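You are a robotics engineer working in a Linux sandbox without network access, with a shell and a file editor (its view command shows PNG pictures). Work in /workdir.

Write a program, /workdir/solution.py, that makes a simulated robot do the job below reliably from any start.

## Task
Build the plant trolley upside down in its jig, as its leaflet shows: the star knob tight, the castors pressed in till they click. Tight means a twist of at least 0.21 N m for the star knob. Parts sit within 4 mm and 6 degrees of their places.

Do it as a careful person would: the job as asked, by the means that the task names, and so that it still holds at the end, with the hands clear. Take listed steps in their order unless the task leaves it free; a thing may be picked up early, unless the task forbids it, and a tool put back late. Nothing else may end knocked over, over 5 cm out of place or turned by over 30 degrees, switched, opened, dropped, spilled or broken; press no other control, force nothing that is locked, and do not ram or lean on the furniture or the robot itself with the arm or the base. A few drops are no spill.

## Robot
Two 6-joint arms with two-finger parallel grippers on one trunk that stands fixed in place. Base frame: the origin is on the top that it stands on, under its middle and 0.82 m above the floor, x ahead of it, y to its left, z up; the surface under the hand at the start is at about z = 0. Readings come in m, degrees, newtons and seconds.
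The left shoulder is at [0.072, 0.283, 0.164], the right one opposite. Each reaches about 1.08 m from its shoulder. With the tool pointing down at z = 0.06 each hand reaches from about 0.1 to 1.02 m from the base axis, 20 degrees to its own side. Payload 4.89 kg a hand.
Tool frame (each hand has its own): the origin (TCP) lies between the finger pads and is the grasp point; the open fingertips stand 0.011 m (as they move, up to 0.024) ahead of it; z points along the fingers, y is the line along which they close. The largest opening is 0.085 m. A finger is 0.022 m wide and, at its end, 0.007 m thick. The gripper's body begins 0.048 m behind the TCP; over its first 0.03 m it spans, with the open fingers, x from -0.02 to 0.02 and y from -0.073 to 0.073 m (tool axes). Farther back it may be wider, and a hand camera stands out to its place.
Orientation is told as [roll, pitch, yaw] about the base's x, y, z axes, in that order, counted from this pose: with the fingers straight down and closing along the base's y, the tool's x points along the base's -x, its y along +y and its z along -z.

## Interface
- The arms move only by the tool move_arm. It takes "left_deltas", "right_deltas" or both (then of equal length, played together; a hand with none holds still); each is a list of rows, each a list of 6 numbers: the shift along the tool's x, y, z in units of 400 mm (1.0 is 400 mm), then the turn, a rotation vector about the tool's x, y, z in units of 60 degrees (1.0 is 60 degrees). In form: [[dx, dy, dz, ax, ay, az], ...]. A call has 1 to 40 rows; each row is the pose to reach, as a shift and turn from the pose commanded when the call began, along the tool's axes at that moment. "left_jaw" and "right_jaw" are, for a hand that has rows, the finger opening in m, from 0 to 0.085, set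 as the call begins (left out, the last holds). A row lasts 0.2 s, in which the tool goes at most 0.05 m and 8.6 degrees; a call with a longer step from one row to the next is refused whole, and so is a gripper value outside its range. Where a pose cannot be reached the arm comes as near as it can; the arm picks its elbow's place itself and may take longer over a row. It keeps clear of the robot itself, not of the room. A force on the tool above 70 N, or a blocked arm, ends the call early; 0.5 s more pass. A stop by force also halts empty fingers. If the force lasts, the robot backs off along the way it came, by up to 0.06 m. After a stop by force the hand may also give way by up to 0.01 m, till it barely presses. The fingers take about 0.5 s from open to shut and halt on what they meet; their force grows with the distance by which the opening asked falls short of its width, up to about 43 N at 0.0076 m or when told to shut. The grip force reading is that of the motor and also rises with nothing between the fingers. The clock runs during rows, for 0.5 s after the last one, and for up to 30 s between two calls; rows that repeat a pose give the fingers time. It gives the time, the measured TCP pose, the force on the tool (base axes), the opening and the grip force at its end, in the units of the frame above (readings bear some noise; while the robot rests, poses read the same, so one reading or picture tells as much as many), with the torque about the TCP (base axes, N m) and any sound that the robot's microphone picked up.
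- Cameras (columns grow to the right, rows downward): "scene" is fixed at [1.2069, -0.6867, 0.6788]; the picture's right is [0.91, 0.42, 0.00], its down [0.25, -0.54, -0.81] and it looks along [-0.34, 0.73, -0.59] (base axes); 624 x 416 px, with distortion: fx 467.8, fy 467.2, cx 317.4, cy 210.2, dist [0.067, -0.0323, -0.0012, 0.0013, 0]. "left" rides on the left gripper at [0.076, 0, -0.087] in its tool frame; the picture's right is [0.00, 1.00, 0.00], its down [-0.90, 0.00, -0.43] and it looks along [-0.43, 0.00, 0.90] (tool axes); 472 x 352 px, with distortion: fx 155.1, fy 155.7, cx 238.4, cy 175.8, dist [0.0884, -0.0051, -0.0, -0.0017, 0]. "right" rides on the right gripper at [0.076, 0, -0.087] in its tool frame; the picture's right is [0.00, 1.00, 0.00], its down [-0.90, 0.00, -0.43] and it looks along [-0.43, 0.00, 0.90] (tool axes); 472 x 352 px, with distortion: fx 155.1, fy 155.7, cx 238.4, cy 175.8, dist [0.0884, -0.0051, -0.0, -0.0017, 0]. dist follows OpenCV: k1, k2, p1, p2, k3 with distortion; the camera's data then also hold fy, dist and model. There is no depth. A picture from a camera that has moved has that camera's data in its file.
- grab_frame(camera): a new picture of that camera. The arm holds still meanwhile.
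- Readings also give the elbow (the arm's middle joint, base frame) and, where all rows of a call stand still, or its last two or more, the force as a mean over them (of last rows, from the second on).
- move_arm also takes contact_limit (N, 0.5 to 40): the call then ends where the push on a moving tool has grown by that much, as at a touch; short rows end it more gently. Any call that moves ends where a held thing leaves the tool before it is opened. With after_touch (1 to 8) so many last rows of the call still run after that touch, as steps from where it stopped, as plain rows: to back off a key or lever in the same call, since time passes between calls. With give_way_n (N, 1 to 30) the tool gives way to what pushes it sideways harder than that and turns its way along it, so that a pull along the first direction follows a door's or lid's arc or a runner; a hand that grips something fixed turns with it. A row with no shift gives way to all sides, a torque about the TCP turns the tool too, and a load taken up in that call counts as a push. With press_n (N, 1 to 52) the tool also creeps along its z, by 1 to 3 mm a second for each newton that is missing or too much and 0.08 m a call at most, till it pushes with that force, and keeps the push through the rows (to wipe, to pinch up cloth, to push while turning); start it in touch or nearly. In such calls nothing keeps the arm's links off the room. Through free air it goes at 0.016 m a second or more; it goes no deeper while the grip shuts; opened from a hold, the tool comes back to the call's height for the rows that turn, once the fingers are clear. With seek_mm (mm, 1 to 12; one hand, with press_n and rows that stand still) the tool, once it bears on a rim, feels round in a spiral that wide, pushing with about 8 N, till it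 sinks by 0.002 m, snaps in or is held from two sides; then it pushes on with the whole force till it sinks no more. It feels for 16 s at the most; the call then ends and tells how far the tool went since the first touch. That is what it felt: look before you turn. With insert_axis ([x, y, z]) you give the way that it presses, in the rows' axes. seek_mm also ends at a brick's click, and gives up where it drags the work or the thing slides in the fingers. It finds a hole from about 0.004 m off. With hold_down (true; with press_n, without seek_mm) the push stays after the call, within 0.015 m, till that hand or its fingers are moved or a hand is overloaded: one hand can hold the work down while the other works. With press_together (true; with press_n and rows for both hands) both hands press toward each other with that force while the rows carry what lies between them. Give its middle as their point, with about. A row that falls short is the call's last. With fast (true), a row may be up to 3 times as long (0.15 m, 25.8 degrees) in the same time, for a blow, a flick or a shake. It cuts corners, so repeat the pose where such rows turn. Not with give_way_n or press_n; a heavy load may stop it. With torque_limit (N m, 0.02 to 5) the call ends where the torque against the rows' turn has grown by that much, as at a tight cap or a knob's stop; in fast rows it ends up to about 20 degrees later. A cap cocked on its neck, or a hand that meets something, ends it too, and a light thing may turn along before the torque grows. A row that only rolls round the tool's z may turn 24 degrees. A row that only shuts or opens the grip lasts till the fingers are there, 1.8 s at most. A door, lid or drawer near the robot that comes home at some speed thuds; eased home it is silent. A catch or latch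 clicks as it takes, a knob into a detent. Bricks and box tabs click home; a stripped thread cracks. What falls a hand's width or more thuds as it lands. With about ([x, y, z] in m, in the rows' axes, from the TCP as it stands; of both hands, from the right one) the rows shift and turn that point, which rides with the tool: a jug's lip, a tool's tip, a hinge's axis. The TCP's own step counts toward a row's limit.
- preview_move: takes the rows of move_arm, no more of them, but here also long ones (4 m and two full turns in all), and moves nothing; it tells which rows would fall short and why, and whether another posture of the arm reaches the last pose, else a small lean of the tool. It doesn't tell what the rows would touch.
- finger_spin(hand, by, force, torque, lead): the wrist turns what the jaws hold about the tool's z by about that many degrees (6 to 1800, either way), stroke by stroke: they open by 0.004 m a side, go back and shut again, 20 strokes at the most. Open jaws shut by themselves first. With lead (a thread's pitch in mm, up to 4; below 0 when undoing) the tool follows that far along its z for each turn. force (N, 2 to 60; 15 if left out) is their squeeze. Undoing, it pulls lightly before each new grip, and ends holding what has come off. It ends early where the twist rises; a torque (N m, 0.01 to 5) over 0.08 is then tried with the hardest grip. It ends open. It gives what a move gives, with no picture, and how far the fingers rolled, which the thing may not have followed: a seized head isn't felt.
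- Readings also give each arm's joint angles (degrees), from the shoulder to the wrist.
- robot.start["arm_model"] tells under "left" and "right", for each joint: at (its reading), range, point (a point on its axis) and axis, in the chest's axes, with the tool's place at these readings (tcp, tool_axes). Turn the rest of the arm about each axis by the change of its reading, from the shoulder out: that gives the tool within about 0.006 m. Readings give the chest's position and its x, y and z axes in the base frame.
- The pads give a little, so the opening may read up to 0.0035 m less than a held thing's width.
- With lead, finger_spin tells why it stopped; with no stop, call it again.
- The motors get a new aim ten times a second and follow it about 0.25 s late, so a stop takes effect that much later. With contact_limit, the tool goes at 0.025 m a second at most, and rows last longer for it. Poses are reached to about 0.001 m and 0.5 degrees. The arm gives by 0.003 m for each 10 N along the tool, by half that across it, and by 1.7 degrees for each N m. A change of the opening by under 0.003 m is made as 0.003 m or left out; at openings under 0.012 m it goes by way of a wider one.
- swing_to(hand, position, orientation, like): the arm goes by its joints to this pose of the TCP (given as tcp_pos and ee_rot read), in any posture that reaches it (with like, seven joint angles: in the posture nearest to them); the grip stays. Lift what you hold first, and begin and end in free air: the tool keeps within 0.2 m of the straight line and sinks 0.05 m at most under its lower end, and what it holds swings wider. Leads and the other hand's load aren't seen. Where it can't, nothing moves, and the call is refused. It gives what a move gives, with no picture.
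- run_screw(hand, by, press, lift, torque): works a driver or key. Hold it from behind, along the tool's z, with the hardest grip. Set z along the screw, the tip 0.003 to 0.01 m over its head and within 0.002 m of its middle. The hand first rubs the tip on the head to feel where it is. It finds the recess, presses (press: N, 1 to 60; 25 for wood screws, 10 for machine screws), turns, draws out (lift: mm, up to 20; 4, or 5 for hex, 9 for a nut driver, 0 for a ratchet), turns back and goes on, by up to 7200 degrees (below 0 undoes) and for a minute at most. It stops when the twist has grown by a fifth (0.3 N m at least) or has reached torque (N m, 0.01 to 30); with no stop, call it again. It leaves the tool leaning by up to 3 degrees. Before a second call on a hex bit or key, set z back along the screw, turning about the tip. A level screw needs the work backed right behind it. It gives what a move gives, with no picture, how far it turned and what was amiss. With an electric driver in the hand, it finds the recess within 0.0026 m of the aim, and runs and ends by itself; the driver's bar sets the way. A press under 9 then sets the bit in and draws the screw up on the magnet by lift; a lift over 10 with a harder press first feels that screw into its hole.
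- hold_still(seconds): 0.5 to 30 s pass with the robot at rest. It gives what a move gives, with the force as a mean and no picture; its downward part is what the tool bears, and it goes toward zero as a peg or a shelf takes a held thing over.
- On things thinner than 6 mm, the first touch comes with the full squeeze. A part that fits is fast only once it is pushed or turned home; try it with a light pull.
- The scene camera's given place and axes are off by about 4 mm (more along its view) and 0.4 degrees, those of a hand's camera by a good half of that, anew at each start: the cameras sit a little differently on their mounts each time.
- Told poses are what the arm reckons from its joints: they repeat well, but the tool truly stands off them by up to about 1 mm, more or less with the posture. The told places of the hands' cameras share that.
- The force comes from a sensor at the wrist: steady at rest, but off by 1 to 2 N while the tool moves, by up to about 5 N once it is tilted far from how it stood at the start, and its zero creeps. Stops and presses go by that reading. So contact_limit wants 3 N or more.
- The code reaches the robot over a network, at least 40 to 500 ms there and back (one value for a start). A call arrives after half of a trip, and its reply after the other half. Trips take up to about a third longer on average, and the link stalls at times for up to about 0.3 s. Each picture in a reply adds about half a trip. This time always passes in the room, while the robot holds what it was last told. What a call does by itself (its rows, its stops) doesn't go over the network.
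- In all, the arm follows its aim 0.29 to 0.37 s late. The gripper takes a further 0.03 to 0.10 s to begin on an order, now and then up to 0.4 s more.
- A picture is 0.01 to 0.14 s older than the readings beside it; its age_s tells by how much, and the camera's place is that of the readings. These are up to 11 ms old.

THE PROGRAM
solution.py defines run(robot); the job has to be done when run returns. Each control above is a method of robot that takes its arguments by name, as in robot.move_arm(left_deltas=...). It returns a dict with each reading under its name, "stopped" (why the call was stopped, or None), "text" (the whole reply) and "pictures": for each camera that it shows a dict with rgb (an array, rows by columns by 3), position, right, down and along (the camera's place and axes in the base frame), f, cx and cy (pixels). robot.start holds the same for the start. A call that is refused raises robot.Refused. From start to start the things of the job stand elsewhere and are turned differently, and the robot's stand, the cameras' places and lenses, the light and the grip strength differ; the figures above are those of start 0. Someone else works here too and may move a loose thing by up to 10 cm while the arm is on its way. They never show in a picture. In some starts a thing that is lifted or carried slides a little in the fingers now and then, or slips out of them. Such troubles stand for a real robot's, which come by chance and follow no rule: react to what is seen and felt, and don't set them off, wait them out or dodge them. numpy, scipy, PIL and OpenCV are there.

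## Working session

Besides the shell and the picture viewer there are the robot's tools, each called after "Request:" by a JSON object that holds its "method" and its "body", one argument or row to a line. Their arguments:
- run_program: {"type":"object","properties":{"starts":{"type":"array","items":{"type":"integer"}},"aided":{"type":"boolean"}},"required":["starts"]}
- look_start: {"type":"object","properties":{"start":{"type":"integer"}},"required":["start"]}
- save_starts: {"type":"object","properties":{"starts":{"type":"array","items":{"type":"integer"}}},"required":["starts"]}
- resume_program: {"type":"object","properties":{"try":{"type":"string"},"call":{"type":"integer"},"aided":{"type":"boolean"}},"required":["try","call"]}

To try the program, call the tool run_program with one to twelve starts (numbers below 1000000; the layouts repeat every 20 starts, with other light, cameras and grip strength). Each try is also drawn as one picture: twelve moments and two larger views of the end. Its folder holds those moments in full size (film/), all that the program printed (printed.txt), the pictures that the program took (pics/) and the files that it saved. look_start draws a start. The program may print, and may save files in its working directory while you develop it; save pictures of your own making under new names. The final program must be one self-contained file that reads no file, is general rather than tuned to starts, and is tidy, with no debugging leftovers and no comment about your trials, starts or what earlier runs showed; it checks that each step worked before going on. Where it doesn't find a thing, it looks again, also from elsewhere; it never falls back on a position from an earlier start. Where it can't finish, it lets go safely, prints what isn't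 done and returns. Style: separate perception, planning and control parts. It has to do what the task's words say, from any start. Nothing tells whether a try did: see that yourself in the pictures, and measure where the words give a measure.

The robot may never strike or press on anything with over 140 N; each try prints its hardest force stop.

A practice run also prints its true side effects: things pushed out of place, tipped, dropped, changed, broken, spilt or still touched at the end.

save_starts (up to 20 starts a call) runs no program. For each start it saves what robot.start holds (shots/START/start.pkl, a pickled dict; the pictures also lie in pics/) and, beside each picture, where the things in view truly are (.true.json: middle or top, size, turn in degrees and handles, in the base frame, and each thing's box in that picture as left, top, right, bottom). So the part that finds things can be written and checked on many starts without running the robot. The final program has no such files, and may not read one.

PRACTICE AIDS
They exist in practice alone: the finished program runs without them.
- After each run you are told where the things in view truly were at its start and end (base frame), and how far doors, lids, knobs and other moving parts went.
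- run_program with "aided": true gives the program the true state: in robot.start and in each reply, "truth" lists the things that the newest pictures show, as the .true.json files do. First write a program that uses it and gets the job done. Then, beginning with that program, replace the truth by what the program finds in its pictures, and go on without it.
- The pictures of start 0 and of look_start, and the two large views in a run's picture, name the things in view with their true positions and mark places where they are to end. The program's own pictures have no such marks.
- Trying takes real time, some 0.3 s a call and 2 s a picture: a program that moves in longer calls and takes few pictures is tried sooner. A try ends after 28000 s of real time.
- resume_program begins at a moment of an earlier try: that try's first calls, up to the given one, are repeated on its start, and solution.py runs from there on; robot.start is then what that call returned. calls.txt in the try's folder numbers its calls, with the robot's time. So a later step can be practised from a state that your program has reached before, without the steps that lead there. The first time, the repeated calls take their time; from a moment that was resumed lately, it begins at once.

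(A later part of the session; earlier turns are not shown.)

```bash
cd /workdir && cat src/2_planning.py
```

```text
# ======================================================================================
# Planning
# ======================================================================================

SIDES = ('left', 'right')
LEANS = (0, 4, 8, 12, 16, 20, 23, 25, 27, 30, 33)
ROW_SHIFT, ROW_TURN = 0.04, 8.0
FINGER_PLAY = 0.014             # how much wider than a part the fingers open
LINK_HEIGHT = 0.06              # that the arm keeps over the table
MOVE_COST = 4.0                 # of setting a part down on its way, in units of strain
EASY_COST = 25.0                # under which a plan is taken without seeking a longer one


class ArmModel:
    """The links of one arm, for telling whether it reaches a pose and where they lie then."""

    def __init__(self, start, side):
        model = start['arm_model'][side]
        chest = np.array(start['chest axes'])
        points = np.array(model['point']) @ chest + start['chest position']
        axes = np.array(model['axis']) @ chest
        self.base = points[0]
        self.upper, self.fore = (length(np.cross(points[b] - points[a], axes[1])) for a, b in ((1, 3), (3, 4)))
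        self.offset = (points[5] - points[0]) @ axes[1]
        self.wrist = abs((points[6] - points[5]) @ axes[5])
        self.tool = abs((np.array(model['tcp']) - model['point'][5]) @ model['axis'][6])
        widest = np.radians(model['range'][3][1])
        self.span = np.sqrt(self.upper ** 2 + self.fore ** 2 - 2 * self.upper * self.fore * np.cos(widest))
        self.most_roll = model['range'][6][1]

    def solve(self, poses):
        """For each pose: reach to spare, bearing, wrist roll, and spheres (x, y, z, radius) around the links."""
        along = poses[:, :3, 2]
        hub = place(poses) - self.tool * along
        out = hub - self.base
        bearing = np.arctan2(out[:, 1], out[:, 0]) - np.arcsin(np.clip(self.offset / length(out[:, :2], axis=1), -1, 1))
        ahead = np.c_[np.cos(bearing), np.sin(bearing), np.zeros(len(poses))]
        across = np.cross(UP, ahead)
        neck = unit(np.cross(along, across))
        knuckle = hub - self.wrist * neck
        wrist = knuckle - self.offset * across
        stretch = length(wrist - self.base, axis=1)
        rise = np.arcsin((wrist - self.base)[:, 2] / stretch) + np.arccos(np.clip(
            (self.upper ** 2 + stretch ** 2 - self.fore ** 2) / (2 * self.upper * stretch), -1, 1))
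        elbow = self.base + self.upper * (np.cos(rise)[:, None] * ahead + np.sin(rise)[:, None] * UP)
        front = -poses[:, :3, 0]
        roll = np.degrees(np.arctan2((np.cross(front, neck) * along).sum(axis=1), (front * neck).sum(axis=1)))
        inward = np.sign(self.offset) * across
        links = [(elbow + 0.02 * inward, elbow + 0.14 * inward, 0.058, 4),
                 (elbow + 0.007 * inward, wrist + 0.007 * inward, 0.039, 18),
                 (wrist, knuckle, 0.041, 6), (knuckle, hub, 0.041, 4), (hub, hub + 0.084 * along, 0.04, 4)]
        spheres = [np.c_[a + (b - a) * share, np.full(len(poses), radius)]
                   for a, b, radius, count in links for share in np.linspace(0, 1, count)]
        return self.span - stretch, np.degrees(bearing), roll, np.stack(spheres, axis=1)


def gripper_spheres(opening):
    """Spheres (x, y, z, radius) round the gripper, its fingertips as far out as when they close on something."""
    tip, gap = fingertip_reach(opening - FINGER_PLAY), opening / 2
    finger = [(x, gap + y, tip, 0.0) for x in (-PAD_WIDTH / 2, PAD_WIDTH / 2) for y in (0.0, 0.007)]
    finger += [(0.0, gap + 0.0035, tip - 0.0035, 0.0035)] + [(x, gap + 0.008, tip - 0.018, 0.008) for x in (-0.004, 0.004)]
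    finger += [(0.0, gap + 0.015, tip - 0.038, 0.015), (0.0, 0.053, -0.063, 0.02)]
    body = [(0, 0, -0.085, 0.04), (0, 0, -0.125, 0.04), (*place(CAMERA_IN_TOOL), 0.025)]
    return np.vstack([finger, np.array(finger) * (1, -1, 1, 1), body])


def load_spheres(load):
    kind = load.part.kind
    points = cuboid(kind.low, kind.high, ((kind.high - kind.low) / 0.02).astype(int) + 2)
    return np.c_[carried(load.hold, points), np.zeros(len(points))]


def leaning(yaw, lean=0.0, towards=0.0):
    """A tool pose at the origin, the fingers leaning out of the vertical towards a heading."""
    return frame(yaw=towards, pitch=-lean) @ frame(yaw=yaw - towards) @ FINGERS_DOWN


def look_pose(work):
    """The pose from which the hand's camera shows the spot where the fingers are to work."""
    look = work @ frame(x=-0.04, z=-0.07)
    look[..., 2, 3] = np.maximum(look[..., 2, 3], work[..., 2, 3] + 0.045)
    return look


def way_out(tool, part, width):
    """The shift that takes open fingers clear of a part: upwards, but along the faces of the pads."""
    way = unit(UP - tool[2, 1] * tool[:3, 1])
    lowest = (carried(tool, gripper_spheres(width + FINGER_PLAY)[:4, :3]) @ way).min()
    return way * ((part.cloud @ way).max() - lowest + 0.01)


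@dataclass
class Grip:
    """A tool pose in a part's axes. With a plain one, from above and across its y, the part can be fitted."""
    pose: np.ndarray
    width: float
    cost: float
    plain: bool


@functools.cache
def plain_grips(kind):
    grips, deepest = [], max(depth for _, depth in kind.grasps)
    for (spot, depth), lean, way, yaw in itertools.product(kind.grasps, LEANS, (1, -1), (0, 180)):
        if lean or way > 0:
            slope = np.radians(lean)
            aside = max(PAD_WIDTH / 2 - kind.bite / max(np.tan(slope), 1e-6), 0.0) * np.cos(slope)
            tip = frame(spot + way * aside, kind.middle[1], PAD_WIDTH / 2 * np.sin(slope) - depth)
            grips.append(Grip(tip @ leaning(yaw, way * lean) @ frame(z=-fingertip_reach(kind.width)), kind.width,
                              600 * (deepest - depth), plain=kind is not KNOB or not lean))
    return grips


@functools.cache
def pinch_grips(kind):
    """Grips from all round each of a kind's pinches, where no wider bit of the part comes between the pads."""
    grips, points = [], surface_points(kind.pieces)[0]
    holds = ((0.0, 0.011, 1.0), (0.0, 0.006, 1.5), (0.0, 0.003, 3.0), (0.006, 0.004, 3.0), (-0.006, 0.004, 3.0))
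    for (pinch, width), pitch, yaw, (aside, past, cost) in itertools.product(kind.pinches, ROUND, (0, 180), holds):
        tip = pinch @ frame(pitch=pitch) @ frame(x=aside, z=past, yaw=yaw)
        x, y, z = carried(inverse(tip), points).T
        covered = (np.abs(x) < PAD_WIDTH / 2 + 0.0015) & (z < 0.0015)
        if np.abs(y[covered]).max() < width / 2 + 0.0008 and z[covered].min() > -0.06:
            grips.append(Grip(tip @ frame(z=-fingertip_reach(width)), width, cost, plain=False))
    return grips


@dataclass
class Transfer:
    """One hand's way to take a part, turned about its z, and to put it somewhere."""
    cost: float
    side: str
    part: Part
    turn: float
    grip: Grip
    target: Seat

    @property
    def pick(self):
        return self.part.pose @ frame(yaw=self.turn) @ self.grip.pose


class Planner:
    def __init__(self, start, world):
        self.arms = {side: ArmModel(start, side) for side in SIDES}
        self.world = world

    def margins(self, side, poses, opening, without=None, load=None):
        """For each pose, what is to spare: reach, wrist roll, room for the links and room for the hand."""
        arm = self.arms[side]
        reach, _, roll, links = arm.solve(poses)
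        link_room = (np.minimum(self.world.leaflet.box.distance(links[..., :3]), links[..., 2] - LINK_HEIGHT) - links[..., 3]).min(axis=1)
        spheres = np.vstack([gripper_spheres(opening)] + ([load_spheres(load)] if load else []))
        centres = carried(poses, spheres[:, :3])
        hand_room = (centres[..., 2] - self.world.ground(centres) - spheres[:, 3]).min(axis=1)
        for box in [thing.box for thing in self.world.things(without)]:
            near = (box.distance(place(poses)) < 0.2) & (reach > -0.01)
            hand_room[near] = np.minimum(hand_room[near], (box.distance(centres[near]) - spheres[:, 3]).min(axis=1))
        return reach, arm.most_roll - np.abs(roll), link_room, hand_room

    def strain(self, side, poses, opening, without=None):
        """How ill each pose suits the arm; infinite where it can't be taken."""
        reach, roll, link_room, hand_room = self.margins(side, poses, opening, without)
        possible = (reach > 0.002) & (roll > 2) & (link_room > -0.015) & (hand_room > 0)
        tight = sum(weight * np.exp(-np.maximum(margin, -0.02) / scale) for margin, weight, scale in (
            (reach, 3, 0.006), (roll, 3, 3.0), (link_room, 10, 0.011), (hand_room, 2, 0.003)))
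        lean = np.degrees(np.arccos(np.clip(-poses[:, 2, 2], -1, 1)))
        return np.where(possible, tight + lean / 20 + 4 * np.maximum(-poses[:, 2, 0], 0) + 4 * np.abs(poses[:, 2, 1]), np.inf)

    def work_strain(self, side, part, poses, grips, leeway=0.001, most_slant=0.22):
        """The same for holding a part at each pose by each grip, where the fingers may stop short by some leeway."""
        tools = poses[:, None] @ np.array([grip.pose for grip in grips])
        upward = tools[..., 2, :3]
        fair = (upward[..., 2] < -0.47) & (upward[..., 0] > -0.67) & (np.abs(upward[..., 1]) < most_slant)
        strains = np.full(fair.shape, np.inf)
        widths = np.array([grip.width for grip in grips])
        for width in np.unique(widths):
            chosen = fair & (widths == width)
            work = tools[chosen]
            strain = np.zeros(len(work))
            for weight, stage in ((1.0, shifted(work, leeway * UP)), (0.3, shifted(work, (part.kind.travel + 0.012) * UP)), (0.3, look_pose(work))):
                left = np.isfinite(strain)
                if left.any():
                    strain[left] += weight * self.strain(side, stage[left], width + FINGER_PLAY, part)
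            strains[chosen] = strain
        return strains

    def put_strain(self, side, part, seat, grips):
        """For each of a seat's turns and each grip, the strain of putting a part there."""
        strains = self.work_strain(side, part, turned(seat.pose, seat.turns), grips, 0.004 if seat.final else 0.001)
        return np.where([grip.plain or not seat.final for grip in grips], strains, np.inf)

    def pick_strain(self, side, part, grips):
        """For each of a part's turns and each grip, the strain of taking it, which is more where that failed before."""
        poses = turned(part.pose, part.kind.turns)
        strains = self.work_strain(side, part, poses, grips, most_slant=0.6) + [grip.cost for grip in grips]
        tools = poses[:, None] @ np.array([grip.pose for grip in grips])
        for failed in part.failed:
            strains += 8 * np.exp(5 * (np.abs(tools[..., :3, 1] @ failed[:3, 1]) + tools[..., :3, 2] @ failed[:3, 2] - 2))
        return strains

    def free_spots(self, without, room, apart):
        """Points on the board with nothing within some room, the freest first and some way apart."""
        steps = [np.arange(room - half, half - room + 1e-6, 0.025) for half in BOARD.high[:2]]
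        spots = carried(self.world.board.pose, list(itertools.product(*steps, [0.0])))
        gaps = np.min([thing.box.distance(spots + 0.01 * UP) for thing in self.world.things(without)], axis=0)
        chosen = []
        for index in np.argsort(-gaps)[:np.count_nonzero(gaps > room)]:
            if all(length(spots[index] - spot) > apart for spot in chosen):
                chosen.append(spots[index])
        return chosen

    def stops(self, part, rests, apart):
        """Where a part may be left on its way: on free spots of the board, a castor also in an empty socket."""
        kind, board, stops = part.kind, self.world.board, []
        for (roll, pitch), spot in itertools.product(rests, self.free_spots(part, 0.05, apart)):
            rest = frame(roll=roll, pitch=pitch)
            rest = shifted(rest, -carried(rest, [kind.middle])[0] * (1, 1, 0) - UP * carried(rest, kind.cloud)[:, 2].min())
            span = 360 if (roll + pitch) % 180 else 360 // len(kind.turns)
            stops += [Seat(kind, board, inverse(board.pose) @ frame(*spot, yaw) @ rest, final=False) for yaw in range(0, span, 30)]
        for socket in self.world.all(SOCKET) if kind is CASTOR else ():
            if socket.fitted and all(length(place(other.pose) - place(socket.pose)) > 0.01 for other in self.world.all(CASTOR) if other is not part):
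                stops += [Seat(kind, socket, frame(yaw=yaw), final=False) for yaw in range(0, 360, 30)]
        return stops

    def onward(self, part, seat, stops, grips):
        """For the seat and each stop: the least cost of getting a part that is left there into the seat."""
        costs = np.array([grip.cost for grip in grips])
        strains = np.array([[self.put_strain(side, part, target, grips).min(axis=0) for side in SIDES] for target in [seat] + stops])
        left = np.r_[0.0, np.full(len(stops), np.inf)]
        for _ in range(6):
            in_hand = (strains + left[:, None, None]).min(axis=0)
            left[1:] = MOVE_COST + (strains[1:] + costs + in_hand).min(axis=(1, 2))
        return left, strains + left[:, None, None]

    def choices(self, part):
        """Ever wider choices of stops and grips: none, upright for changing hands, and lying for turning it over."""
        kind = part.kind
        yield [], plain_grips(kind)
        yield self.stops(part, [rest for rest in kind.rests if not any(rest)], 0.03), plain_grips(kind)
        yield self.stops(part, kind.rests, 0.09), plain_grips(kind) + pinch_grips(kind)

    def transfer(self, parts, seat):
        """The first move of the easiest way to bring one of the parts into a seat, or None."""
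        options = []
        for stops, grips in self.choices(parts[0]):
            targets = [seat] + stops
            left, totals = self.onward(parts[0], seat, stops, grips)
            for part, (number, side) in itertools.product(parts, enumerate(SIDES)):
                picks = self.pick_strain(side, part, grips)
                index = (picks.min(axis=0) + totals[:, number].min(axis=0)).argmin()
                grip, stop = grips[index], totals[:, number, index].argmin()
                cost, turn, target_turn = self.least_roll(side, part, targets[stop], grip, picks[:, index])
                options.append(Transfer(cost + left[stop], side, part, turn, grip, targets[stop].turned(target_turn)))
            if min(option.cost for option in options) < EASY_COST:
                break
        return min((option for option in options if np.isfinite(option.cost)), key=lambda option: option.cost, default=None)

    def least_roll(self, side, part, target, grip, picks):
        """The cost and the turns at both ends of a move, taking those that roll the wrist least."""
        first, second = (self.arms[side].solve(turned(pose, turns) @ grip.pose)[2]
                         for pose, turns in ((part.pose, part.kind.turns), (target.pose, target.turns)))
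        costs = (picks + np.abs(first) / 600)[:, None] + self.put_strain(side, part, target, [grip]).T + np.abs(first[:, None] - second) / 300
        pick, put = np.unravel_index(costs.argmin(), costs.shape)
        return costs.min(), part.kind.turns[pick], target.turns[put]

    def target(self, side, load, seat):
        """Where to put a part as it lies in the fingers now, or None."""
        part, options = load.part, []
        grip = Grip(inverse(load.hold), load.width, 0.0, plain=load.doubts < 2)
        for stops, grips in self.choices(part):
            for target, left in zip([seat] + stops, self.onward(part, seat, stops, grips)[0]):
                costs = self.put_strain(side, part, target, [grip])[:, 0] + left
                options.append((costs.min(), target.turned(target.turns[costs.argmin()])))
            cost, target = min(options, key=lambda option: option[0])
            if cost < EASY_COST:
                break
        return target if np.isfinite(cost) and load.doubts < 4 else None

    def drag(self, part):
        """How shut fingers can draw a part towards free room: the side, the tool's pose on its top and the shift; or None."""
        cloud, boxes = part.cloud, [thing.box for thing in self.world.near(part.middle, part)]
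        top = cloud[cloud[:, 2] > cloud[:, 2].max() - 0.002].mean(axis=0)
        inward = unit((place(self.world.board.pose) - top) * (1, 1, 0))
        shift = max(circle(0.03, count=16), key=lambda way: 0.1 * way @ inward + sum(
            min([box.distance(cloud + share * way).min() for box in boxes] + [0.03]) for share in (0.2, 0.6, 1.0)))
        options = []
        for side in SIDES:
            poses = self.fan(side, top, ROUND) @ frame(z=-fingertip_reach(0.0))
            strains = sum(self.strain(side, shifted(poses, way), 0.0, part) for way in (0.002 * UP, shift + 0.002 * UP, 0.03 * UP))
            options.append((strains.min(), side, poses[strains.argmin()]))
        strain, side, pose = min(options, key=lambda option: option[0])
        return (side, pose, shift) if np.isfinite(strain) else None

    def fan(self, side, point, yaws):
        """Tool poses at a point, with the fingers leaning more and more away from the shoulder."""
        bearing = np.degrees(np.arctan2(*(point - self.arms[side].base)[1::-1]))
        return np.array([frame(*point) @ leaning(heading(self.world.board.pose) + yaw, lean, bearing) for yaw in yaws for lean in LEANS])

    def viewpoints(self, side, point, yaws, offset):
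        """For each yaw that allows one, the easiest pose at some offset from a point; and what they cost together."""
        poses, cost = [], 0.0
        for yaw in yaws:
            fan = np.concatenate([self.fan(side, point, [yaw]) @ frame(*offset) @ frame(z=-back) for back in (0, 0.03)])
            strains = self.strain(side, fan, FULL_OPENING) + np.repeat((0, 2), len(LEANS))
            cost += min(strains.min(), 30)
            poses += [fan[strains.argmin()]] if np.isfinite(strains.min()) else []
        return poses, cost

    def park(self, side):
        """A pose over the board's end, out of the other hand's way."""
        corner = (BOARD.low[0] + 0.06, np.sign(self.arms[side].base[1]) * (BOARD.high[1] - 0.04), 0.19)
        return frame(*carried(self.world.board.pose, [corner])[0]) @ FINGERS_DOWN

    def between(self, side, start, goal):
        """Poses along the straight way to a goal, turning the way round that the wrist allows."""
        ends = np.array([start, goal])
        _, bearing, roll, _ = self.arms[side].solve(ends)
        axis = np.cross(-UP, ends[:, :3, 2])
        leans = unit(axis) * np.arcsin(np.clip(length(axis, axis=1, keepdims=True), 0, 1))
        upright = Rotation.from_rotvec(-leans).as_matrix() @ ends[:, :3, :3] @ FINGERS_DOWN[:3, :3]
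        yaws = bearing + roll + wrapped(np.array([heading(turn) for turn in upright]) - bearing - roll)
        turn = np.hypot(yaws[1] - yaws[0], 0.0) + np.degrees(length(leans[1] - leans[0]))
        count = int(np.ceil(max(length(place(goal) - place(start)) / ROW_SHIFT, turn / ROW_TURN, 1e-6)))
        shares = np.arange(1, count + 1)[:, None] / count
        poses = np.array([frame(yaw=yaw) @ FINGERS_DOWN for yaw in yaws[0] + (yaws[1] - yaws[0]) * shares[:, 0]])
        poses[:, :3, :3] = Rotation.from_rotvec(leans[0] + (leans[1] - leans[0]) * shares).as_matrix() @ poses[:, :3, :3]
        return shifted(poses, place(start) + (place(goal) - place(start)) * shares)

    def route(self, side, start, goal, opening, load=None):
        """Poses that lead to a goal, passing as low as leaves room all round."""
        without = load.part if load else None
        at_ends = [margin.min() for margin in self.margins(side, np.array([start, goal]), opening, without, load)]
        wanted = np.minimum((0.004, 1.0, 0.03, 0.02), np.array(at_ends) - 0.001)
        best, choice = np.inf, None
        for height, along_tool in itertools.product(np.arange(min(start[2, 3], goal[2, 3]), 0.45, 0.02), (True, False)):
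            corners = [start]
            for end in (start, goal):
                way = end[:3, 2] / end[2, 2] if along_tool else UP
                corners += [shifted(end, (height - end[2, 3]) * way)] if end[2, 3] < height - 0.005 else []
            legs = [self.between(side, a, b) for a, b in zip(corners, corners[1:] + [goal])]
            poses = np.concatenate([np.concatenate([leg, leg[-1:]]) for leg in legs])[:-1]
            fine = np.concatenate([poses, shifted(poses, (place(np.concatenate([[start], poses[:-1]])) - place(poses)) / 2)])
            least = np.array([margin.min() for margin in self.margins(side, fine, opening, without, load)])
            lack = np.maximum(wanted - least, 0) @ (3.0, 0.001, 1.0, 2.0)
            if lack < best - 0.001:
                best, choice = lack, poses
            if best < 0.001:
                break
        return choice
```

```bash
cd /workdir && cat src/1_perception.py
```

```text
# ======================================================================================
# Perception
# ======================================================================================

FAINTEST_EDGE = 5.0             # grey levels a pixel
GREYS = {'white', 'steel', 'tyre', 'dark'}
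BLEED = 0.4                     # pixels by which a light patch may look wider than it is


class View:
    """A picture with its camera's geometry and the things that stand in the camera's way."""

    def __init__(self, picture, told, mount=np.zeros(6), screens=(), side=None):
        self.rgb = cv2.GaussianBlur(np.asarray(picture['rgb'], np.float32)[..., :3], (0, 0), 0.6)
        self.focal = np.array([picture['f'], picture.get('fy', picture['f'])])
        self.centre = np.array([picture['cx'], picture['cy']])
        self.lens = np.array(picture.get('dist', np.zeros(5)), float)
        self.told, self.screens, self.side = told, list(screens), side
        self.remount(mount)

    @staticmethod
    def of_scene(picture):
        told = frame(*picture['position'])
        left, _, right = np.linalg.svd(np.array([picture['right'], picture['down'], picture['along']]).T)
        told[:3, :3] = left @ right
        return View(picture, told)

    @staticmethod
    def of_hand(picture, tool, opening, mount, side):
        """The camera's place follows from the tool's pose, so that what it sees is placed as the fingers need it."""
        return View(picture, tool @ CAMERA_IN_TOOL, mount, [(tool, gripper_pieces(opening))], side)

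    def remount(self, mount):
        self.pose = twisted(self.told, mount)

    def among(self, parts):
        """The same view, knowing that these parts may hide what lies behind them."""
        view = copy.copy(self)
        view.screens = self.screens + [(part.pose, part.kind.pieces) for part in parts]
        return view

    def balance(self, board):
        """Scales the colours so that the kit's board has its usual one."""
        grid = np.stack(np.meshgrid(np.linspace(-1, 1, 60), np.linspace(-1, 1, 60), [0]), -1).reshape(-1, 3)
        points = carried(board.pose, grid * BOARD.high)
        pixels = self.project(points)
        weights = self.shows(points) / length(points - place(self.pose), axis=1) ** 2
        colours = self.colours(pixels)
        weights *= colours[:, 2] > 1.04 * colours[:, 0]
        weights *= colours[:, 2] > 0.95 * colours[:, 1]
        if np.count_nonzero(weights) > 20:
            order = np.argsort(colours.sum(axis=1))
            share = np.cumsum(weights[order]) / weights.sum()
            lit = order[(share > 0.5) & (share <= 0.9) & (weights[order] > 0)]
            if len(lit):
                scaled = self.rgb * (BOARD_COLOUR / np.median(colours[lit], axis=0)).astype(np.float32)
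                clipped = np.clip((self.rgb - 235) / 15, 0, 1)
                self.rgb = scaled + clipped * (scaled.max(axis=-1, keepdims=True) - scaled)

    def flat(self, points):
        local = (points - place(self.pose)) @ self.pose[:3, :3]
        return local[..., :2] / np.maximum(local[..., 2:], 1e-3)

    def project(self, points):
        x, y = np.moveaxis(np.clip(self.flat(points), -2.5, 2.5), -1, 0)
        k1, k2, p1, p2, k3 = self.lens
        square = x * x + y * y
        bounded = np.minimum(square, 4.0)
        scale = 1 + bounded * (k1 + bounded * (k2 + bounded * k3))
        bent = [x * scale + 2 * p1 * x * y + p2 * (square + 2 * x * x),
                y * scale + p1 * (square + 2 * y * y) + 2 * p2 * x * y]
        return np.stack(bent, axis=-1) * self.focal + self.centre

    def colours(self, pixels, image=None):
        image = self.rgb if image is None else image
        flat = pixels.reshape(-1, 2).astype(np.float32)
        padded = np.vstack([flat, np.zeros((-len(flat) % 512 + 512, 2), np.float32)]).reshape(-1, 512, 2)
        values = cv2.remap(image, padded, None, cv2.INTER_LINEAR, borderMode=cv2.BORDER_REPLICATE)
        return values.reshape(-1, 3)[:len(flat)].reshape(pixels.shape[:-1] + (3,))

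    def shows(self, points):
        """Which points lie in the picture with nothing known in front of them."""
        pixels = self.project(points)
        seen = np.all((pixels > 3) & (pixels < np.array(self.rgb.shape[1::-1]) - 4), axis=-1)
        seen &= (points - place(self.pose)) @ self.pose[:3, 2] > 0.01
        for pose, pieces in self.screens:
            local, eye = carried(inverse(pose), points), place(inverse(pose) @ self.pose)
            for piece in pieces:
                if piece.solid:
                    seen &= ~crosses(local, eye, piece.planes, grow=0.001)
        return seen

    def silhouette(self, clouds):
        """Which pixels some convex solids cover."""
        covered = np.zeros(self.rgb.shape[:2], np.uint8)
        for cloud in clouds:
            ahead = cloud[np.abs(self.flat(cloud)).max(axis=1) < 2.5]
            if len(ahead):
                cv2.fillConvexPoly(covered, cv2.convexHull(self.project(ahead).round().astype(np.int32)), 1)
        return covered > 0

    def shows_well(self, kind, pose):
        """Whether the picture shows a whole part, and from above."""
        steep = unit(place(self.pose) - place(pose))[2] > 0.65
        return steep and self.shows(carried(pose, 0.2 * kind.middle + 0.8 * cuboid(kind.low, kind.high))).all()


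@dataclass
class Outline:
    """Samples of the edges that a part would show: points in its axes and normals in the picture."""
    points: np.ndarray
    normals: np.ndarray
    contrasts: np.ndarray
    owners: np.ndarray


def outline_of(view, kind, pose, spacing=1.5):
    eye = place(inverse(pose) @ view.pose)
    samples = [np.zeros((0, 9))]
    for number, piece in enumerate(kind.pieces):
        if piece.contrast is None or not piece.solid and abs(unit(eye - piece.cloud.mean(axis=0)) @ piece.normal) < 0.25:
            continue
        flat = view.flat(carried(pose, piece.cloud)) * view.focal
        order = cv2.convexHull(flat.astype(np.float32), returnPoints=False)[:, 0]
        order = np.r_[order, order[0]][::-1 if piece.hole else 1]
        run = np.r_[0, np.cumsum(length(np.diff(flat[order], axis=0), axis=1))]
        count = int(np.clip(run[-1] / spacing, 12, 160))
        steps = (np.arange(count) + 0.5) * run[-1] / count
        before, points, after = (np.stack([np.interp((steps + ahead) % run[-1], run, axis)
                                           for axis in piece.cloud[order].T], axis=1) for ahead in (-0.7, 0, 0.7))
        along = unit(view.project(carried(pose, after)) - view.project(carried(pose, before)))
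        seen = view.shows(carried(pose, points))
        for other in kind.pieces:
            if other.solid and other is not piece:
                blends = piece.solid and other.stuff == piece.stuff
                seen &= ~crosses(points, eye, other.planes, -0.0003, -1.0 if blends else 0.0)
        samples.append(np.c_[points, along[:, 1], -along[:, 0], np.tile(piece.contrast + (number,), (count, 1))][seen])
    samples = np.vstack(samples)
    return Outline(samples[:, :3], samples[:, 3:5], samples[:, 5:8], samples[:, 8].astype(int))


def edge_strength(view, pixels, outline):
    """How sharply the colour steps at these pixels (..., sample, 2) in the way the outline expects."""
    step = (view.colours(pixels - 0.7 * outline.normals) - view.colours(pixels + 0.7 * outline.normals)) / 1.4
    return np.where(outline.contrasts.any(axis=1), (step * outline.contrasts).sum(axis=-1), length(step, axis=-1))


def nearest_edges(view, pixels, outline, reach):
    """For each sample: how far along its normal the picture's edge lies, and how much to trust it."""
    offsets = np.arange(-reach - 0.5, reach + 0.75, 0.5)
    strength = edge_strength(view, pixels + offsets[:, None, None] * outline.normals, outline)
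    strength *= 200 / (view.colours(pixels).mean(axis=-1) + 50)
    inner, before, after = strength[1:-1], strength[:-2], strength[2:]
    peaks = np.where((inner >= before) & (inner >= after), inner, 0)
    best = (peaks * np.exp(-0.5 * (offsets[1:-1, None] / reach) ** 2)).argmax(axis=0), np.arange(len(pixels))
    bend = np.minimum(before[best] - 2 * inner[best] + after[best], -1e-6)
    gaps = offsets[1:-1][best[0]] + 0.25 * np.clip((before[best] - after[best]) / bend, -1, 1)
    return gaps, np.clip((peaks[best] - 0.6 * FAINTEST_EDGE) / (1.4 * FAINTEST_EDGE), 0, 1)


def tints(colours):
    """Lightness, and how warm and how green the colours are for it."""
    red, green, blue = np.moveaxis(colours, -1, 0)
    light = (red + green + blue) / 3 + 1
    return light, (red - blue) / light, (green - (red + blue) / 2) / light


def looks_like(stuff, colours):
    """Which colours could be this stuff, in light or shade."""
    light, warm, verdant = tints(colours)
    plain = (verdant < 0.12) & (warm < 0.2)
    return {'green': verdant > 0.09,
            'wood': (warm > -0.1) & (verdant < 0.15),
            'white': (verdant < 0.12) & (warm < 0.13) & (light > 80),
            'steel': plain,
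            'tyre': plain & (light > 45),
            'dark': plain & (light < 125),
            'paper': (warm > -0.08) & (warm < 0.3) & (np.abs(verdant) < 0.08) & (light > 80),
            None: light > 0}[stuff]


def stands_out_as(stuff, colours):
    """How much, from 0 to 1, the colours are this stuff rather than board, wood or shadow."""
    light, warm, verdant = tints(colours)
    grey = np.minimum.reduce([(0.1 - verdant) / 0.04, (0.15 - warm) / 0.08, (warm + 0.23) / 0.07])
    return np.clip({'green': (verdant - 0.1) / 0.1,
                    'wood': np.minimum((warm - 0.05) / 0.1, (0.15 - verdant) / 0.05),
                    'white': np.minimum(grey, (light - 100) / 80),
                    'steel': np.minimum(grey, (light - 70) / 50),
                    'tyre': np.minimum(grey, (light - 40) / 80),
                    'dark': np.minimum(grey, (140 - light) / 40),
                    'grey': grey,
                    'shade': np.minimum((140 - light) / 60, (0.15 - verdant) / 0.05)}[stuff], 0, 1)


def right_stuff(view, kind, pixels, outline):
    """Which samples have their piece's colour on its side of the outline."""
    colours = view.colours(pixels - 2.0 * outline.normals)
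    right = np.zeros(len(pixels), bool)
    for number in np.unique(outline.owners):
        own = outline.owners == number
        right[own] = looks_like(kind.pieces[number].stuff, colours[own])
    return right


def fit(views, kind, guess, spread, pivot=None, reaches=(3.0, 2.0, 2.0, 1.5)):
    """Moves a pose till the part's outline lies on the pictures' edges, allowing for light that bleeds over them.

    spread tells how far the pose may be off, as three shifts and three turns along the pivot's axes.
    Returns the pose and the share of the outline that the pictures bear out.
    """
    pivot = frame(*place(guess)) if pivot is None else pivot
    held = inverse(pivot) @ guess
    scale = np.r_[spread[:3], np.radians(spread[3:])]
    state = np.zeros(7)
    for reach in reaches:
        pose = twisted(pivot, state[:6] * scale) @ held
        nudged = twisted(pivot, (state[:6] + 0.01 * np.eye(6)) * scale) @ held
        slopes, gaps, trust, tinted, shares = [], [], [], [], []
        for view in views:
            outline = outline_of(view, kind, pose)
            pixels = view.project(carried(pose, outline.points))
            moves = ((view.project(carried(nudged, outline.points)) - pixels) * outline.normals).sum(axis=-1).T / 0.01
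            inner, outer = (view.colours(pixels + way * outline.normals).mean(axis=-1) for way in (-2.5, 2.5))
            bleed = BLEED * np.tanh((inner - outer) / 50)
            pixels += state[6] * bleed[:, None] * outline.normals
            found = nearest_edges(view, pixels, outline, reach)
            slopes.append(np.c_[moves, bleed])
            gaps.append(found[0])
            trust.append(found[1])
            tinted.append(right_stuff(view, kind, pixels, outline))
            shares.append(1 / np.maximum(np.bincount(outline.owners)[outline.owners], 12) ** 0.7)
        slopes, gaps, trust, tinted, shares = map(np.concatenate, (slopes, gaps, trust, tinted, shares))
        if len(gaps) < 10:
            return guess, 0.0
        step = np.zeros(7)
        for _ in range(5):
            weights = trust / (1 + ((gaps - slopes @ step) / (0.3 * reach)) ** 2) ** 2
            step = np.linalg.solve(slopes.T * weights @ slopes + np.eye(7), slopes.T * weights @ gaps - state)
        state += step
    leeway = 0.7 + 0.0005 * views[0].focal[0] / length(place(guess) - place(views[0].pose))
    borne_out = trust * tinted * (np.abs(gaps - slopes @ step) < leeway)
    return twisted(pivot, state[:6] * scale) @ held, float(np.average(borne_out, weights=shares))


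def sweep(view, kind, guess, radius, yaws=(0,), axes=np.eye(3)[:2]):
    """The pose near a guess, shifted along two axes and turned about the vertical, with the strongest edges."""
    pitch = max(length(place(guess) - place(view.pose)) / view.focal[0], radius / 12)
    steps = np.arange(-np.ceil(radius / pitch), np.ceil(radius / pitch) + 1) * pitch
    shifts = np.stack(np.meshgrid(steps, steps), axis=-1).reshape(-1, 2) @ axes
    best, best_pose = -np.inf, guess
    for yaw in yaws:
        pose = shifted(frame(yaw=yaw) @ shifted(guess, -place(guess)), place(guess))
        outline = outline_of(view, kind, pose, spacing=2.5)
        if len(outline.points) >= 8:
            strength = edge_strength(view, view.project(carried(pose, outline.points) + shifts[:, None]), outline)
            score = np.tanh(strength / (4 * FAINTEST_EDGE)).mean(axis=1)
            if score.max() > best:
                best, best_pose = score.max(), shifted(pose, shifts[score.argmax()])
    return best_pose


def top_view(view, pose, half, pitch):
    """The picture laid onto a level rectangle, with the points that its pixels stand for."""
    xs, ys = (np.arange(-extent, extent, pitch) for extent in half[:2])
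    grid = np.stack(np.meshgrid(xs, ys, [0.0], indexing='ij'), axis=-1)[:, :, 0]
    points = carried(pose, grid.reshape(-1, 3)).reshape(grid.shape)
    return view.colours(view.project(points)), points


def find_sheet(view, likeness, sheet, spots, turns, margin):
    """Where a flat rectangle has the most likeness just inside its edges and the least just outside."""
    middle, half = (sheet.high + sheet.low) / 2, (sheet.high - sheet.low) / 2
    grid = np.array(list(itertools.product(np.linspace(-1, 1, 12), np.linspace(-1, 1, 12), [0])))
    border = grid[np.abs(grid).max(axis=1) == 1]
    image = cv2.GaussianBlur(np.dstack([likeness] * 3).astype(np.float32), (0, 0), 1.5)
    image[[0, -1]] = image[:, [0, -1]] = 0.5
    best, pose = 0.25, None
    for turn in turns:
        within, beyond = (view.colours(view.project(carried(turn, middle + border * (half + way)) + spots[:, None]), image)
                          for way in (-margin, margin))
        score = (within - beyond)[..., 0].mean(axis=1)
        if score.max() > best:
< truncated lines 286-328 >
...ars it out."""
    middle = kind.middle * (1, 1, 0)
    span = 1 if kind.turns is ROUND else 360 // len(kind.turns)
    tries = []
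    for yaw in range(0, span, 12):
        pose = frame(*place(guess), yaw=yaw) @ frame(*-middle) @ frame(pitch=kind.droop)
        tries.append(fit([view], kind, sweep(view, kind, pose, radius), LEVEL_SPREAD, reaches=(2.5, 1.5)))
    tries.sort(key=lambda found: -found[1])
    return max((fit([view], kind, pose, LEVEL_SPREAD) for pose, _ in tries[:4]), key=lambda found: found[1])


def sight(view, part, world, radius=0.006):
    """Brings a resting part's pose up to date from a picture. Tells whether it is there."""
    view, edges = view.among(world.near(part.middle, part)), part.kind.edges(part.pose)
    yaws = range(-32, 33, 8) if edges is KNOB else (0,)
    pose, match = fit([view], edges, sweep(view, edges, part.pose, radius, yaws), LEVEL_SPREAD)
    if match > LEAST_MATCH:
        part.pose = pose
    return match > LEAST_MATCH


def sight_seat(view, seat, world):
    """Brings the pose of the part that carries a seat up to date, going by the seat's hole where it has one."""
    sight(view, seat.base, world, 0.004)
    if seat.kind in (GUARD, SOCKET):
        hole = shifted(seat.pose, -UP * place(seat.offset)[2])
        found, match = fit([view.among(world.near(place(hole), seat.base))], HOLE, hole, LEVEL_SPREAD)
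        if match > LEAST_MATCH:
            seat.base.pose = shifted(seat.base.pose, place(found) - place(hole))


def stuff_maps(view, kind, world):
    """For each stuff of a kind: how much each pixel speaks for it (1) or against it (-1); 0 where a look-alike is known."""
    stuffs = set(kind.appearance.stuffs)
    alike = {None} | stuffs | (GREYS if stuffs & GREYS else set())
    known = view.silhouette(carried(pose, piece.cloud) for pose, pieces in view.among(world.things()).screens
                            for piece in pieces if piece.solid and piece.stuff in alike)
    if 'wood' in stuffs:
        known |= ~view.silhouette([world.board.cloud])
    known[[0, -1]] = known[:, [0, -1]] = True
    maps = {stuff: np.where(known, 0.0, 2 * stands_out_as(stuff, view.rgb) - 1) for stuff in stuffs}
    return {stuff: cv2.GaussianBlur(image.astype(np.float32), (0, 0), 1.0) for stuff, image in maps.items()}


def stray_spots(views, kind, world, near, radius):
    """Points where the pictures show a kind's colours on nothing known, the clearest and the nearest first."""
    pitch, size = 0.003, np.sort(kind.high - kind.low)[1]
    plane = np.stack(np.meshgrid(*(np.arange(-half, half, pitch) for half in BOARD.high[:2] + 0.08), [0], indexing='ij'), -1)[:, :, 0]
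    layers = np.array([carried(world.board.pose, plane + UP * height) for height in 0.3 * size + np.array([0, 0.012, 0.024])])
    total, count = np.zeros((2,) + layers.shape[:3], np.float32)
    for view in views:
        likeness = np.clip(np.max(list(stuff_maps(view, kind, world).values()), axis=0) + 0.5, 0, 1)
        shown = view.shows(layers.reshape(-1, 3)).reshape(count.shape) & (unit(place(view.pose) - layers)[..., 2] > 0.6)
        total += shown * view.colours(view.project(layers), np.dstack([likeness] * 3))[..., 0] ** 3
        count += shown
    clearness = np.array([cv2.GaussianBlur(layer, (0, 0), 0.25 * size / pitch) - cv2.GaussianBlur(layer, (0, 0), 0.7 * size / pitch)
                          for layer in total / (count + 0.5)])
    clearness /= 1 + (layers[..., 2] - world.floor) / 0.2
    best = clearness.max(axis=0)
    peaks = np.argwhere((best > 0.02) & (best == cv2.dilate(best, np.ones((13, 13)))))
    spots = [(layers[clearness[:, i, j].argmax(), i, j], best[i, j]) for i, j in peaks]
    ranked = [(value / (1 + (length((spot - near)[:2]) / radius) ** 2), spot) for spot, value in spots]
    return [spot for value, spot in sorted(ranked, key=lambda item: -item[0]) if value > 0.015]


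def coverage(views, maps, kind, poses):
    """For each pose, how well the part's silhouettes would cover its colours in the pictures."""
    look, total = kind.appearance, 0.0
    points = carried(poses, look.points)
    for view, images in zip(views, maps):
        to_eye = np.einsum('ij,ijk->ik', place(view.pose) - points.mean(axis=1), poses[:, :3, :3])
        areas = look.areas[(to_eye @ look.DIRECTIONS.T).argmax(axis=1)]
        pixels = view.project(points).astype(np.float32)
        for stuff, image in images.items():
            own = look.stuffs == stuff
            total += (cv2.remap(image, pixels[:, own].copy(), None, cv2.INTER_LINEAR) * areas[:, own]).sum(axis=1)
    return total / len(views)


def climb(score, pivot, spread, count):
    """Scatters poses round a pivot and lets each climb a score; the weaker ones drop out. Returns the rest, best first."""
    random = np.random.default_rng(0)
    spread = np.r_[spread[:3], np.radians(spread[3:])]
    poses = twisted(pivot, random.normal(size=(count, 6)) * spread)
    scores = score(poses)
    for step in range(48):
        stride = np.minimum(spread, [0.005] * 3 + [0.3 * (step % 2)] * 3) * 0.95 ** step
        tried = twisted(poses, random.normal(size=(len(poses), 6)) * stride)
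        gains = score(tried) - scores
        poses[gains > 0], scores = tried[gains > 0], scores + np.maximum(gains, 0)
        if step % 8 == 7:
            best = np.argsort(-scores)[:int(0.65 * len(scores))]
            poses, scores = poses[best], scores[best]
    return poses


def distinct(poses, kind, most):
    """The first poses that are clearly turned against each other."""
    kept = []
    for pose in poses:
        alike = turned(pose, kind.turns)[:, :3, :3]
        if len(kept) < most and all(np.einsum('ijk,jk->i', alike, other[:3, :3]).max() < 2.9 for other in kept):
            kept.append(pose)
    return kept


def settled(kind, pose, world):
    """A measured pose, set right by what is under the part: level if it nearly is, and bearing on the nearest support."""
    if kind is WASHER and pose[2, 2] < 0:
        pose = pose @ frame(*2 * kind.middle, roll=180)
    if abs(pose[2, 2]) > 0.993 and kind is not CROSS_BEAM:
        pose = frame(*carried(pose, [kind.middle])[0], heading(pose), roll=180 * (pose[2, 2] < 0)) @ frame(*-kind.middle)
    cloud = carried(pose, kind.cloud)
    gaps = [cloud[:, 2] - world.ground(cloud)]
    for thing in world.near(place(pose)):
        gap = cloud[:, 2] - thing.cloud[:, 2].max()
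        gaps.append(gap[(gap > -0.003) & (thing.box.distance(cloud - np.outer(gap + 0.001, UP)) < 0)])
    least = np.concatenate(gaps).min()
    return shifted(pose, -least * UP) if least < 0.003 else pose


def find_tumbled(views, kind, point, world):
    """The part that lies near a point, any way up, as (pose, match)."""
    maps = [stuff_maps(view, kind, world) for view in views]
    things = world.near(point)
    views = [view.among(things) for view in views]
    boxes = [thing.box for thing in things if thing.kind is not CASTOR and thing.box.distance(point) < length(kind.high - kind.low)]
    centred = frame(*-kind.middle)

    def likelihood(poses):
        """Its colours count for a pose, and reaching into the ground or, unless it stands in a hole, into things against it."""
        clouds = carried(poses, kind.appearance.points[:40])
        sunk = [world.ground(clouds) - clouds[..., 2]] + [-box.distance(clouds) * (poses[:, 2, 2:3] < 0.99) for box in boxes]
        return coverage(views, maps, kind, poses) - np.clip(np.max(sunk, axis=(0, 2)) - 0.002, 0, None) / 0.02

    shift = max(0.008, (kind.high - kind.low).max() / 7)
    swarm = climb(lambda poses: likelihood(poses @ centred), frame(*point), (shift, shift, 0.008, kind.tumbles, kind.tumbles, 170), 1500)
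    found = [fit(views, kind.whole, pose, (0.004, 0.004, 0.004, 10, 10, 10), pose @ inverse(centred), (4.0, 3.0, 2.0, 2.0, 1.5))
             for pose in distinct(swarm @ centred, kind, 16)]
    scores = likelihood(np.array([pose for pose, _ in found]))
    DEBUG[:] = sorted([(item[1], score, item[0]) for item, score in zip(found, scores)], key=lambda r: -r[0] - r[1])
    best = (scores + [match for _, match in found]).argmax()
    return settled(kind, found[best][0], world), found[best][1] * (scores[best] > 0.1)


DEBUG = []


def between_pads(tool):
    """A frame between the finger pads, with y across them and z along them as steeply down as can be."""
    return tool @ frame(z=0.015, pitch=np.degrees(np.arctan2(-tool[2, 0], -tool[2, 2])))


def find_gripped(view, tool, load):
    """How a part lies in the fingers that closed on it where it rested, and how well the picture bears that out."""
    kind, pivot, taken = load.part.kind, between_pads(tool), tool @ load.hold
    spread = (0.001, 0.002, 0.0002, 0.2, 0.3, 8.0 if kind is KNOB else 0.3)
    found = [(*fit([view], kind.edges(taken), shifted(taken, aside * pivot[:3, 0]), spread, pivot, (4.0, 3.0, 2.0, 1.5)), aside)
             for aside in (0, -0.0025, 0.0025)]
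    pose, match, _ = max(found, key=lambda item: item[1] - 20 * abs(item[2]))
    DEBUG[:] = [(match, pose)]
    return (inverse(tool) @ pose, match) if match > LEAST_MATCH else (load.hold, 0.0)


def find_held(view, tool, load):
    """How a carried part lies in the fingers: as before or, if the picture tells so, slid and tipped between the pads."""
    hold = load.hold if load.match else find_gripped(view, tool, load)[0]
    kind, pivot, taken = load.part.kind, between_pads(tool), tool @ hold
    edges = kind.edges(taken)
    pose, match = fit([view], edges, taken, (0.00005, 0.001, 0.00005, 0.1, 0.1, 0.1), pivot, (3.0, 2.0, 1.5))
    taken = pose if match > LEAST_MATCH else taken
    found = [(max(match, 0.35) + 0.17, taken)]
    if match < max(load.match, 0.7) - 0.12:
        for slide, tip in itertools.product(np.arange(-0.004 * bool(load.doubts), 0.027, 0.003), (0, -6, 6, -14, 14, -25, 25, -38, 38)):
            slid, sway = pivot @ frame(z=slide), 400 * max(slide - 0.005, 0)
            guess = slid @ frame(pitch=tip) @ inverse(pivot) @ taken
            if Part(kind, guess).box.distance(place(tool @ frame(z=0.02))) < 0.004:
                pose, match = fit([view], edges, guess, (0.0004, 0.0005, 0.002, 0.2, 1 + abs(tip) / 4 + sway, 0.3), slid)
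                tipped = tilt(inverse(taken) @ pose) - 1.5 * sway
                found.append((match - np.interp(tipped, (0, 8, 40), (0, 0.1, 0.18)), pose))
    DEBUG[:] = found
    pose = max(found, key=lambda item: item[0])[1]
    if length(place(pose) - place(taken)) > 0.01:
        pivot = shifted(pivot, Part(kind, pose).middle - place(pivot))
        pose = fit([view], edges, pose, (0.002, 0.0005, 0.002, 0.2, 8, 0.3), pivot, (3.0, 3.0, 2.0, 2.0))[0]
    return inverse(tool) @ pose


def find_beams(views, world):
    """Beams that lie flat, known by their pairs of holes, as (pose, match)."""
    holes = []
    for view in views:
        for spot in likely_spots(view, world.board, HOLE.patches[0], HOLE.stands, 16):
            pose, match = fit([view], HOLE, sweep(view, HOLE, frame(*spot), 0.004), LEVEL_SPREAD)
            if match > LEAST_MATCH and all(length(place(pose) - hole) > 0.01 for hole in holes):
                holes.append(place(pose))
    guesses = [frame(*(a + b) / 2, yaw=np.degrees(np.arctan2(*(b - a)[1::-1])))
               for a, b in itertools.combinations(holes, 2) if abs(length(a - b) - 2 * HOLE_PITCH) < 0.012]
    return [max((fit([view], STUDDED_BEAM, guess, LEVEL_SPREAD) for view in views
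                 if view.shows(carried(guess, circle(HOLE_PITCH, count=2))).any()), key=lambda found: found[1])
            for guess in guesses]


def find_parts(views, kind, world):
    """All upright parts of a kind that the pictures agree on, as (pose, match), the best first."""
    if kind is CROSS_BEAM:
        return sorted((item for item in find_beams(views, world) if item[1] > SURE_MATCH), key=lambda item: -item[1])
    found = []
    for view, patch in itertools.product(views, kind.patches):
        for spot in likely_spots(view, world.board, patch, kind.stands + patch[2], 12):
            if any(match > 0.85 and Part(kind, pose).box.distance(spot) < 0 for pose, match in found):
                continue
            pose, match = recognise(view, kind, frame(*spot[:2], world.floor + kind.stands), 0.3 * patch[1])
            if match > LEAST_MATCH and view.shows_well(kind, pose):
                matches = [match] + [fit([other], kind, sweep(other, kind, pose, 0.003), LEVEL_SPREAD)[1]
                                     for other in views if other is not view and other.shows_well(kind, pose)]
                found.append((pose, sum(matches) / (len(matches) + 0.15)))
    return sorted((item for item in found if item[1] > LEAST_MATCH), key=lambda item: -item[1])


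def find_marks(views, world):
    """Round holes at the heights where the kit has them, as (kind, pose)."""
    marks = []
    for kind, view in itertools.product((SOCKET, GUARD, HOLE), views):
        patch = kind.patches[0]
        for spot in likely_spots(view, world.board, patch, kind.stands + patch[2], 10):
            if all(length(spot - place(pose)) > 0.025 for _, pose in marks):
                pose, match = recognise(view, kind, frame(*spot[:2], world.floor + kind.stands), 0.3 * patch[1])
                if match > 0.85 and view.shows_well(kind, pose):
                    marks.append((SOCKET if kind is SOCKET else HOLE, pose))
    return marks


def calibrate(views, marks):
    """How a hand's camera truly sits on its mount, from round marks that it saw from several sides."""
    mount = np.zeros(6)
    spread = np.r_[[0.003] * 3, [np.radians(0.25)] * 3]
    points = np.array([place(pose) for _, pose in marks])
    for radius in (0.008, 0.002):
        sightings = []
        for view, (number, (kind, _)) in itertools.product(views, enumerate(marks)):
            view.remount(mount)
            guess = frame(*points[number])
            around = carried(guess, circle(0.02, count=8))
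            if view.shows(around).all() and unit(place(view.pose) - points[number])[2] > 0.7:
                pose, match = fit([view], kind, sweep(view, kind, guess, radius), LEVEL_SPREAD)
                if match > 0.65:
                    sightings.append((view, number, view.project(place(pose))))

        def misses(values):
            moved = points + np.c_[values[6:].reshape(-1, 2), np.zeros(len(points))] * 0.01
            errors = [values]
            for view, number, pixel in sightings:
                view.remount(values[:6] * spread)
                errors.append((view.project(moved[number]) - pixel) / 0.3)
            return np.concatenate(errors)

        solved = least_squares(misses, np.r_[mount / spread, np.zeros(2 * len(points))], loss='soft_l1', f_scale=1.5)
        mount = solved.x[:6] * spread
        points[:, :2] += solved.x[6:].reshape(-1, 2) * 0.01
    for view in views:
        view.remount(mount)
    return mount, len(sightings), float(np.median(np.abs(solved.fun[len(solved.x):])) * 0.3 if sightings else np.inf)
```

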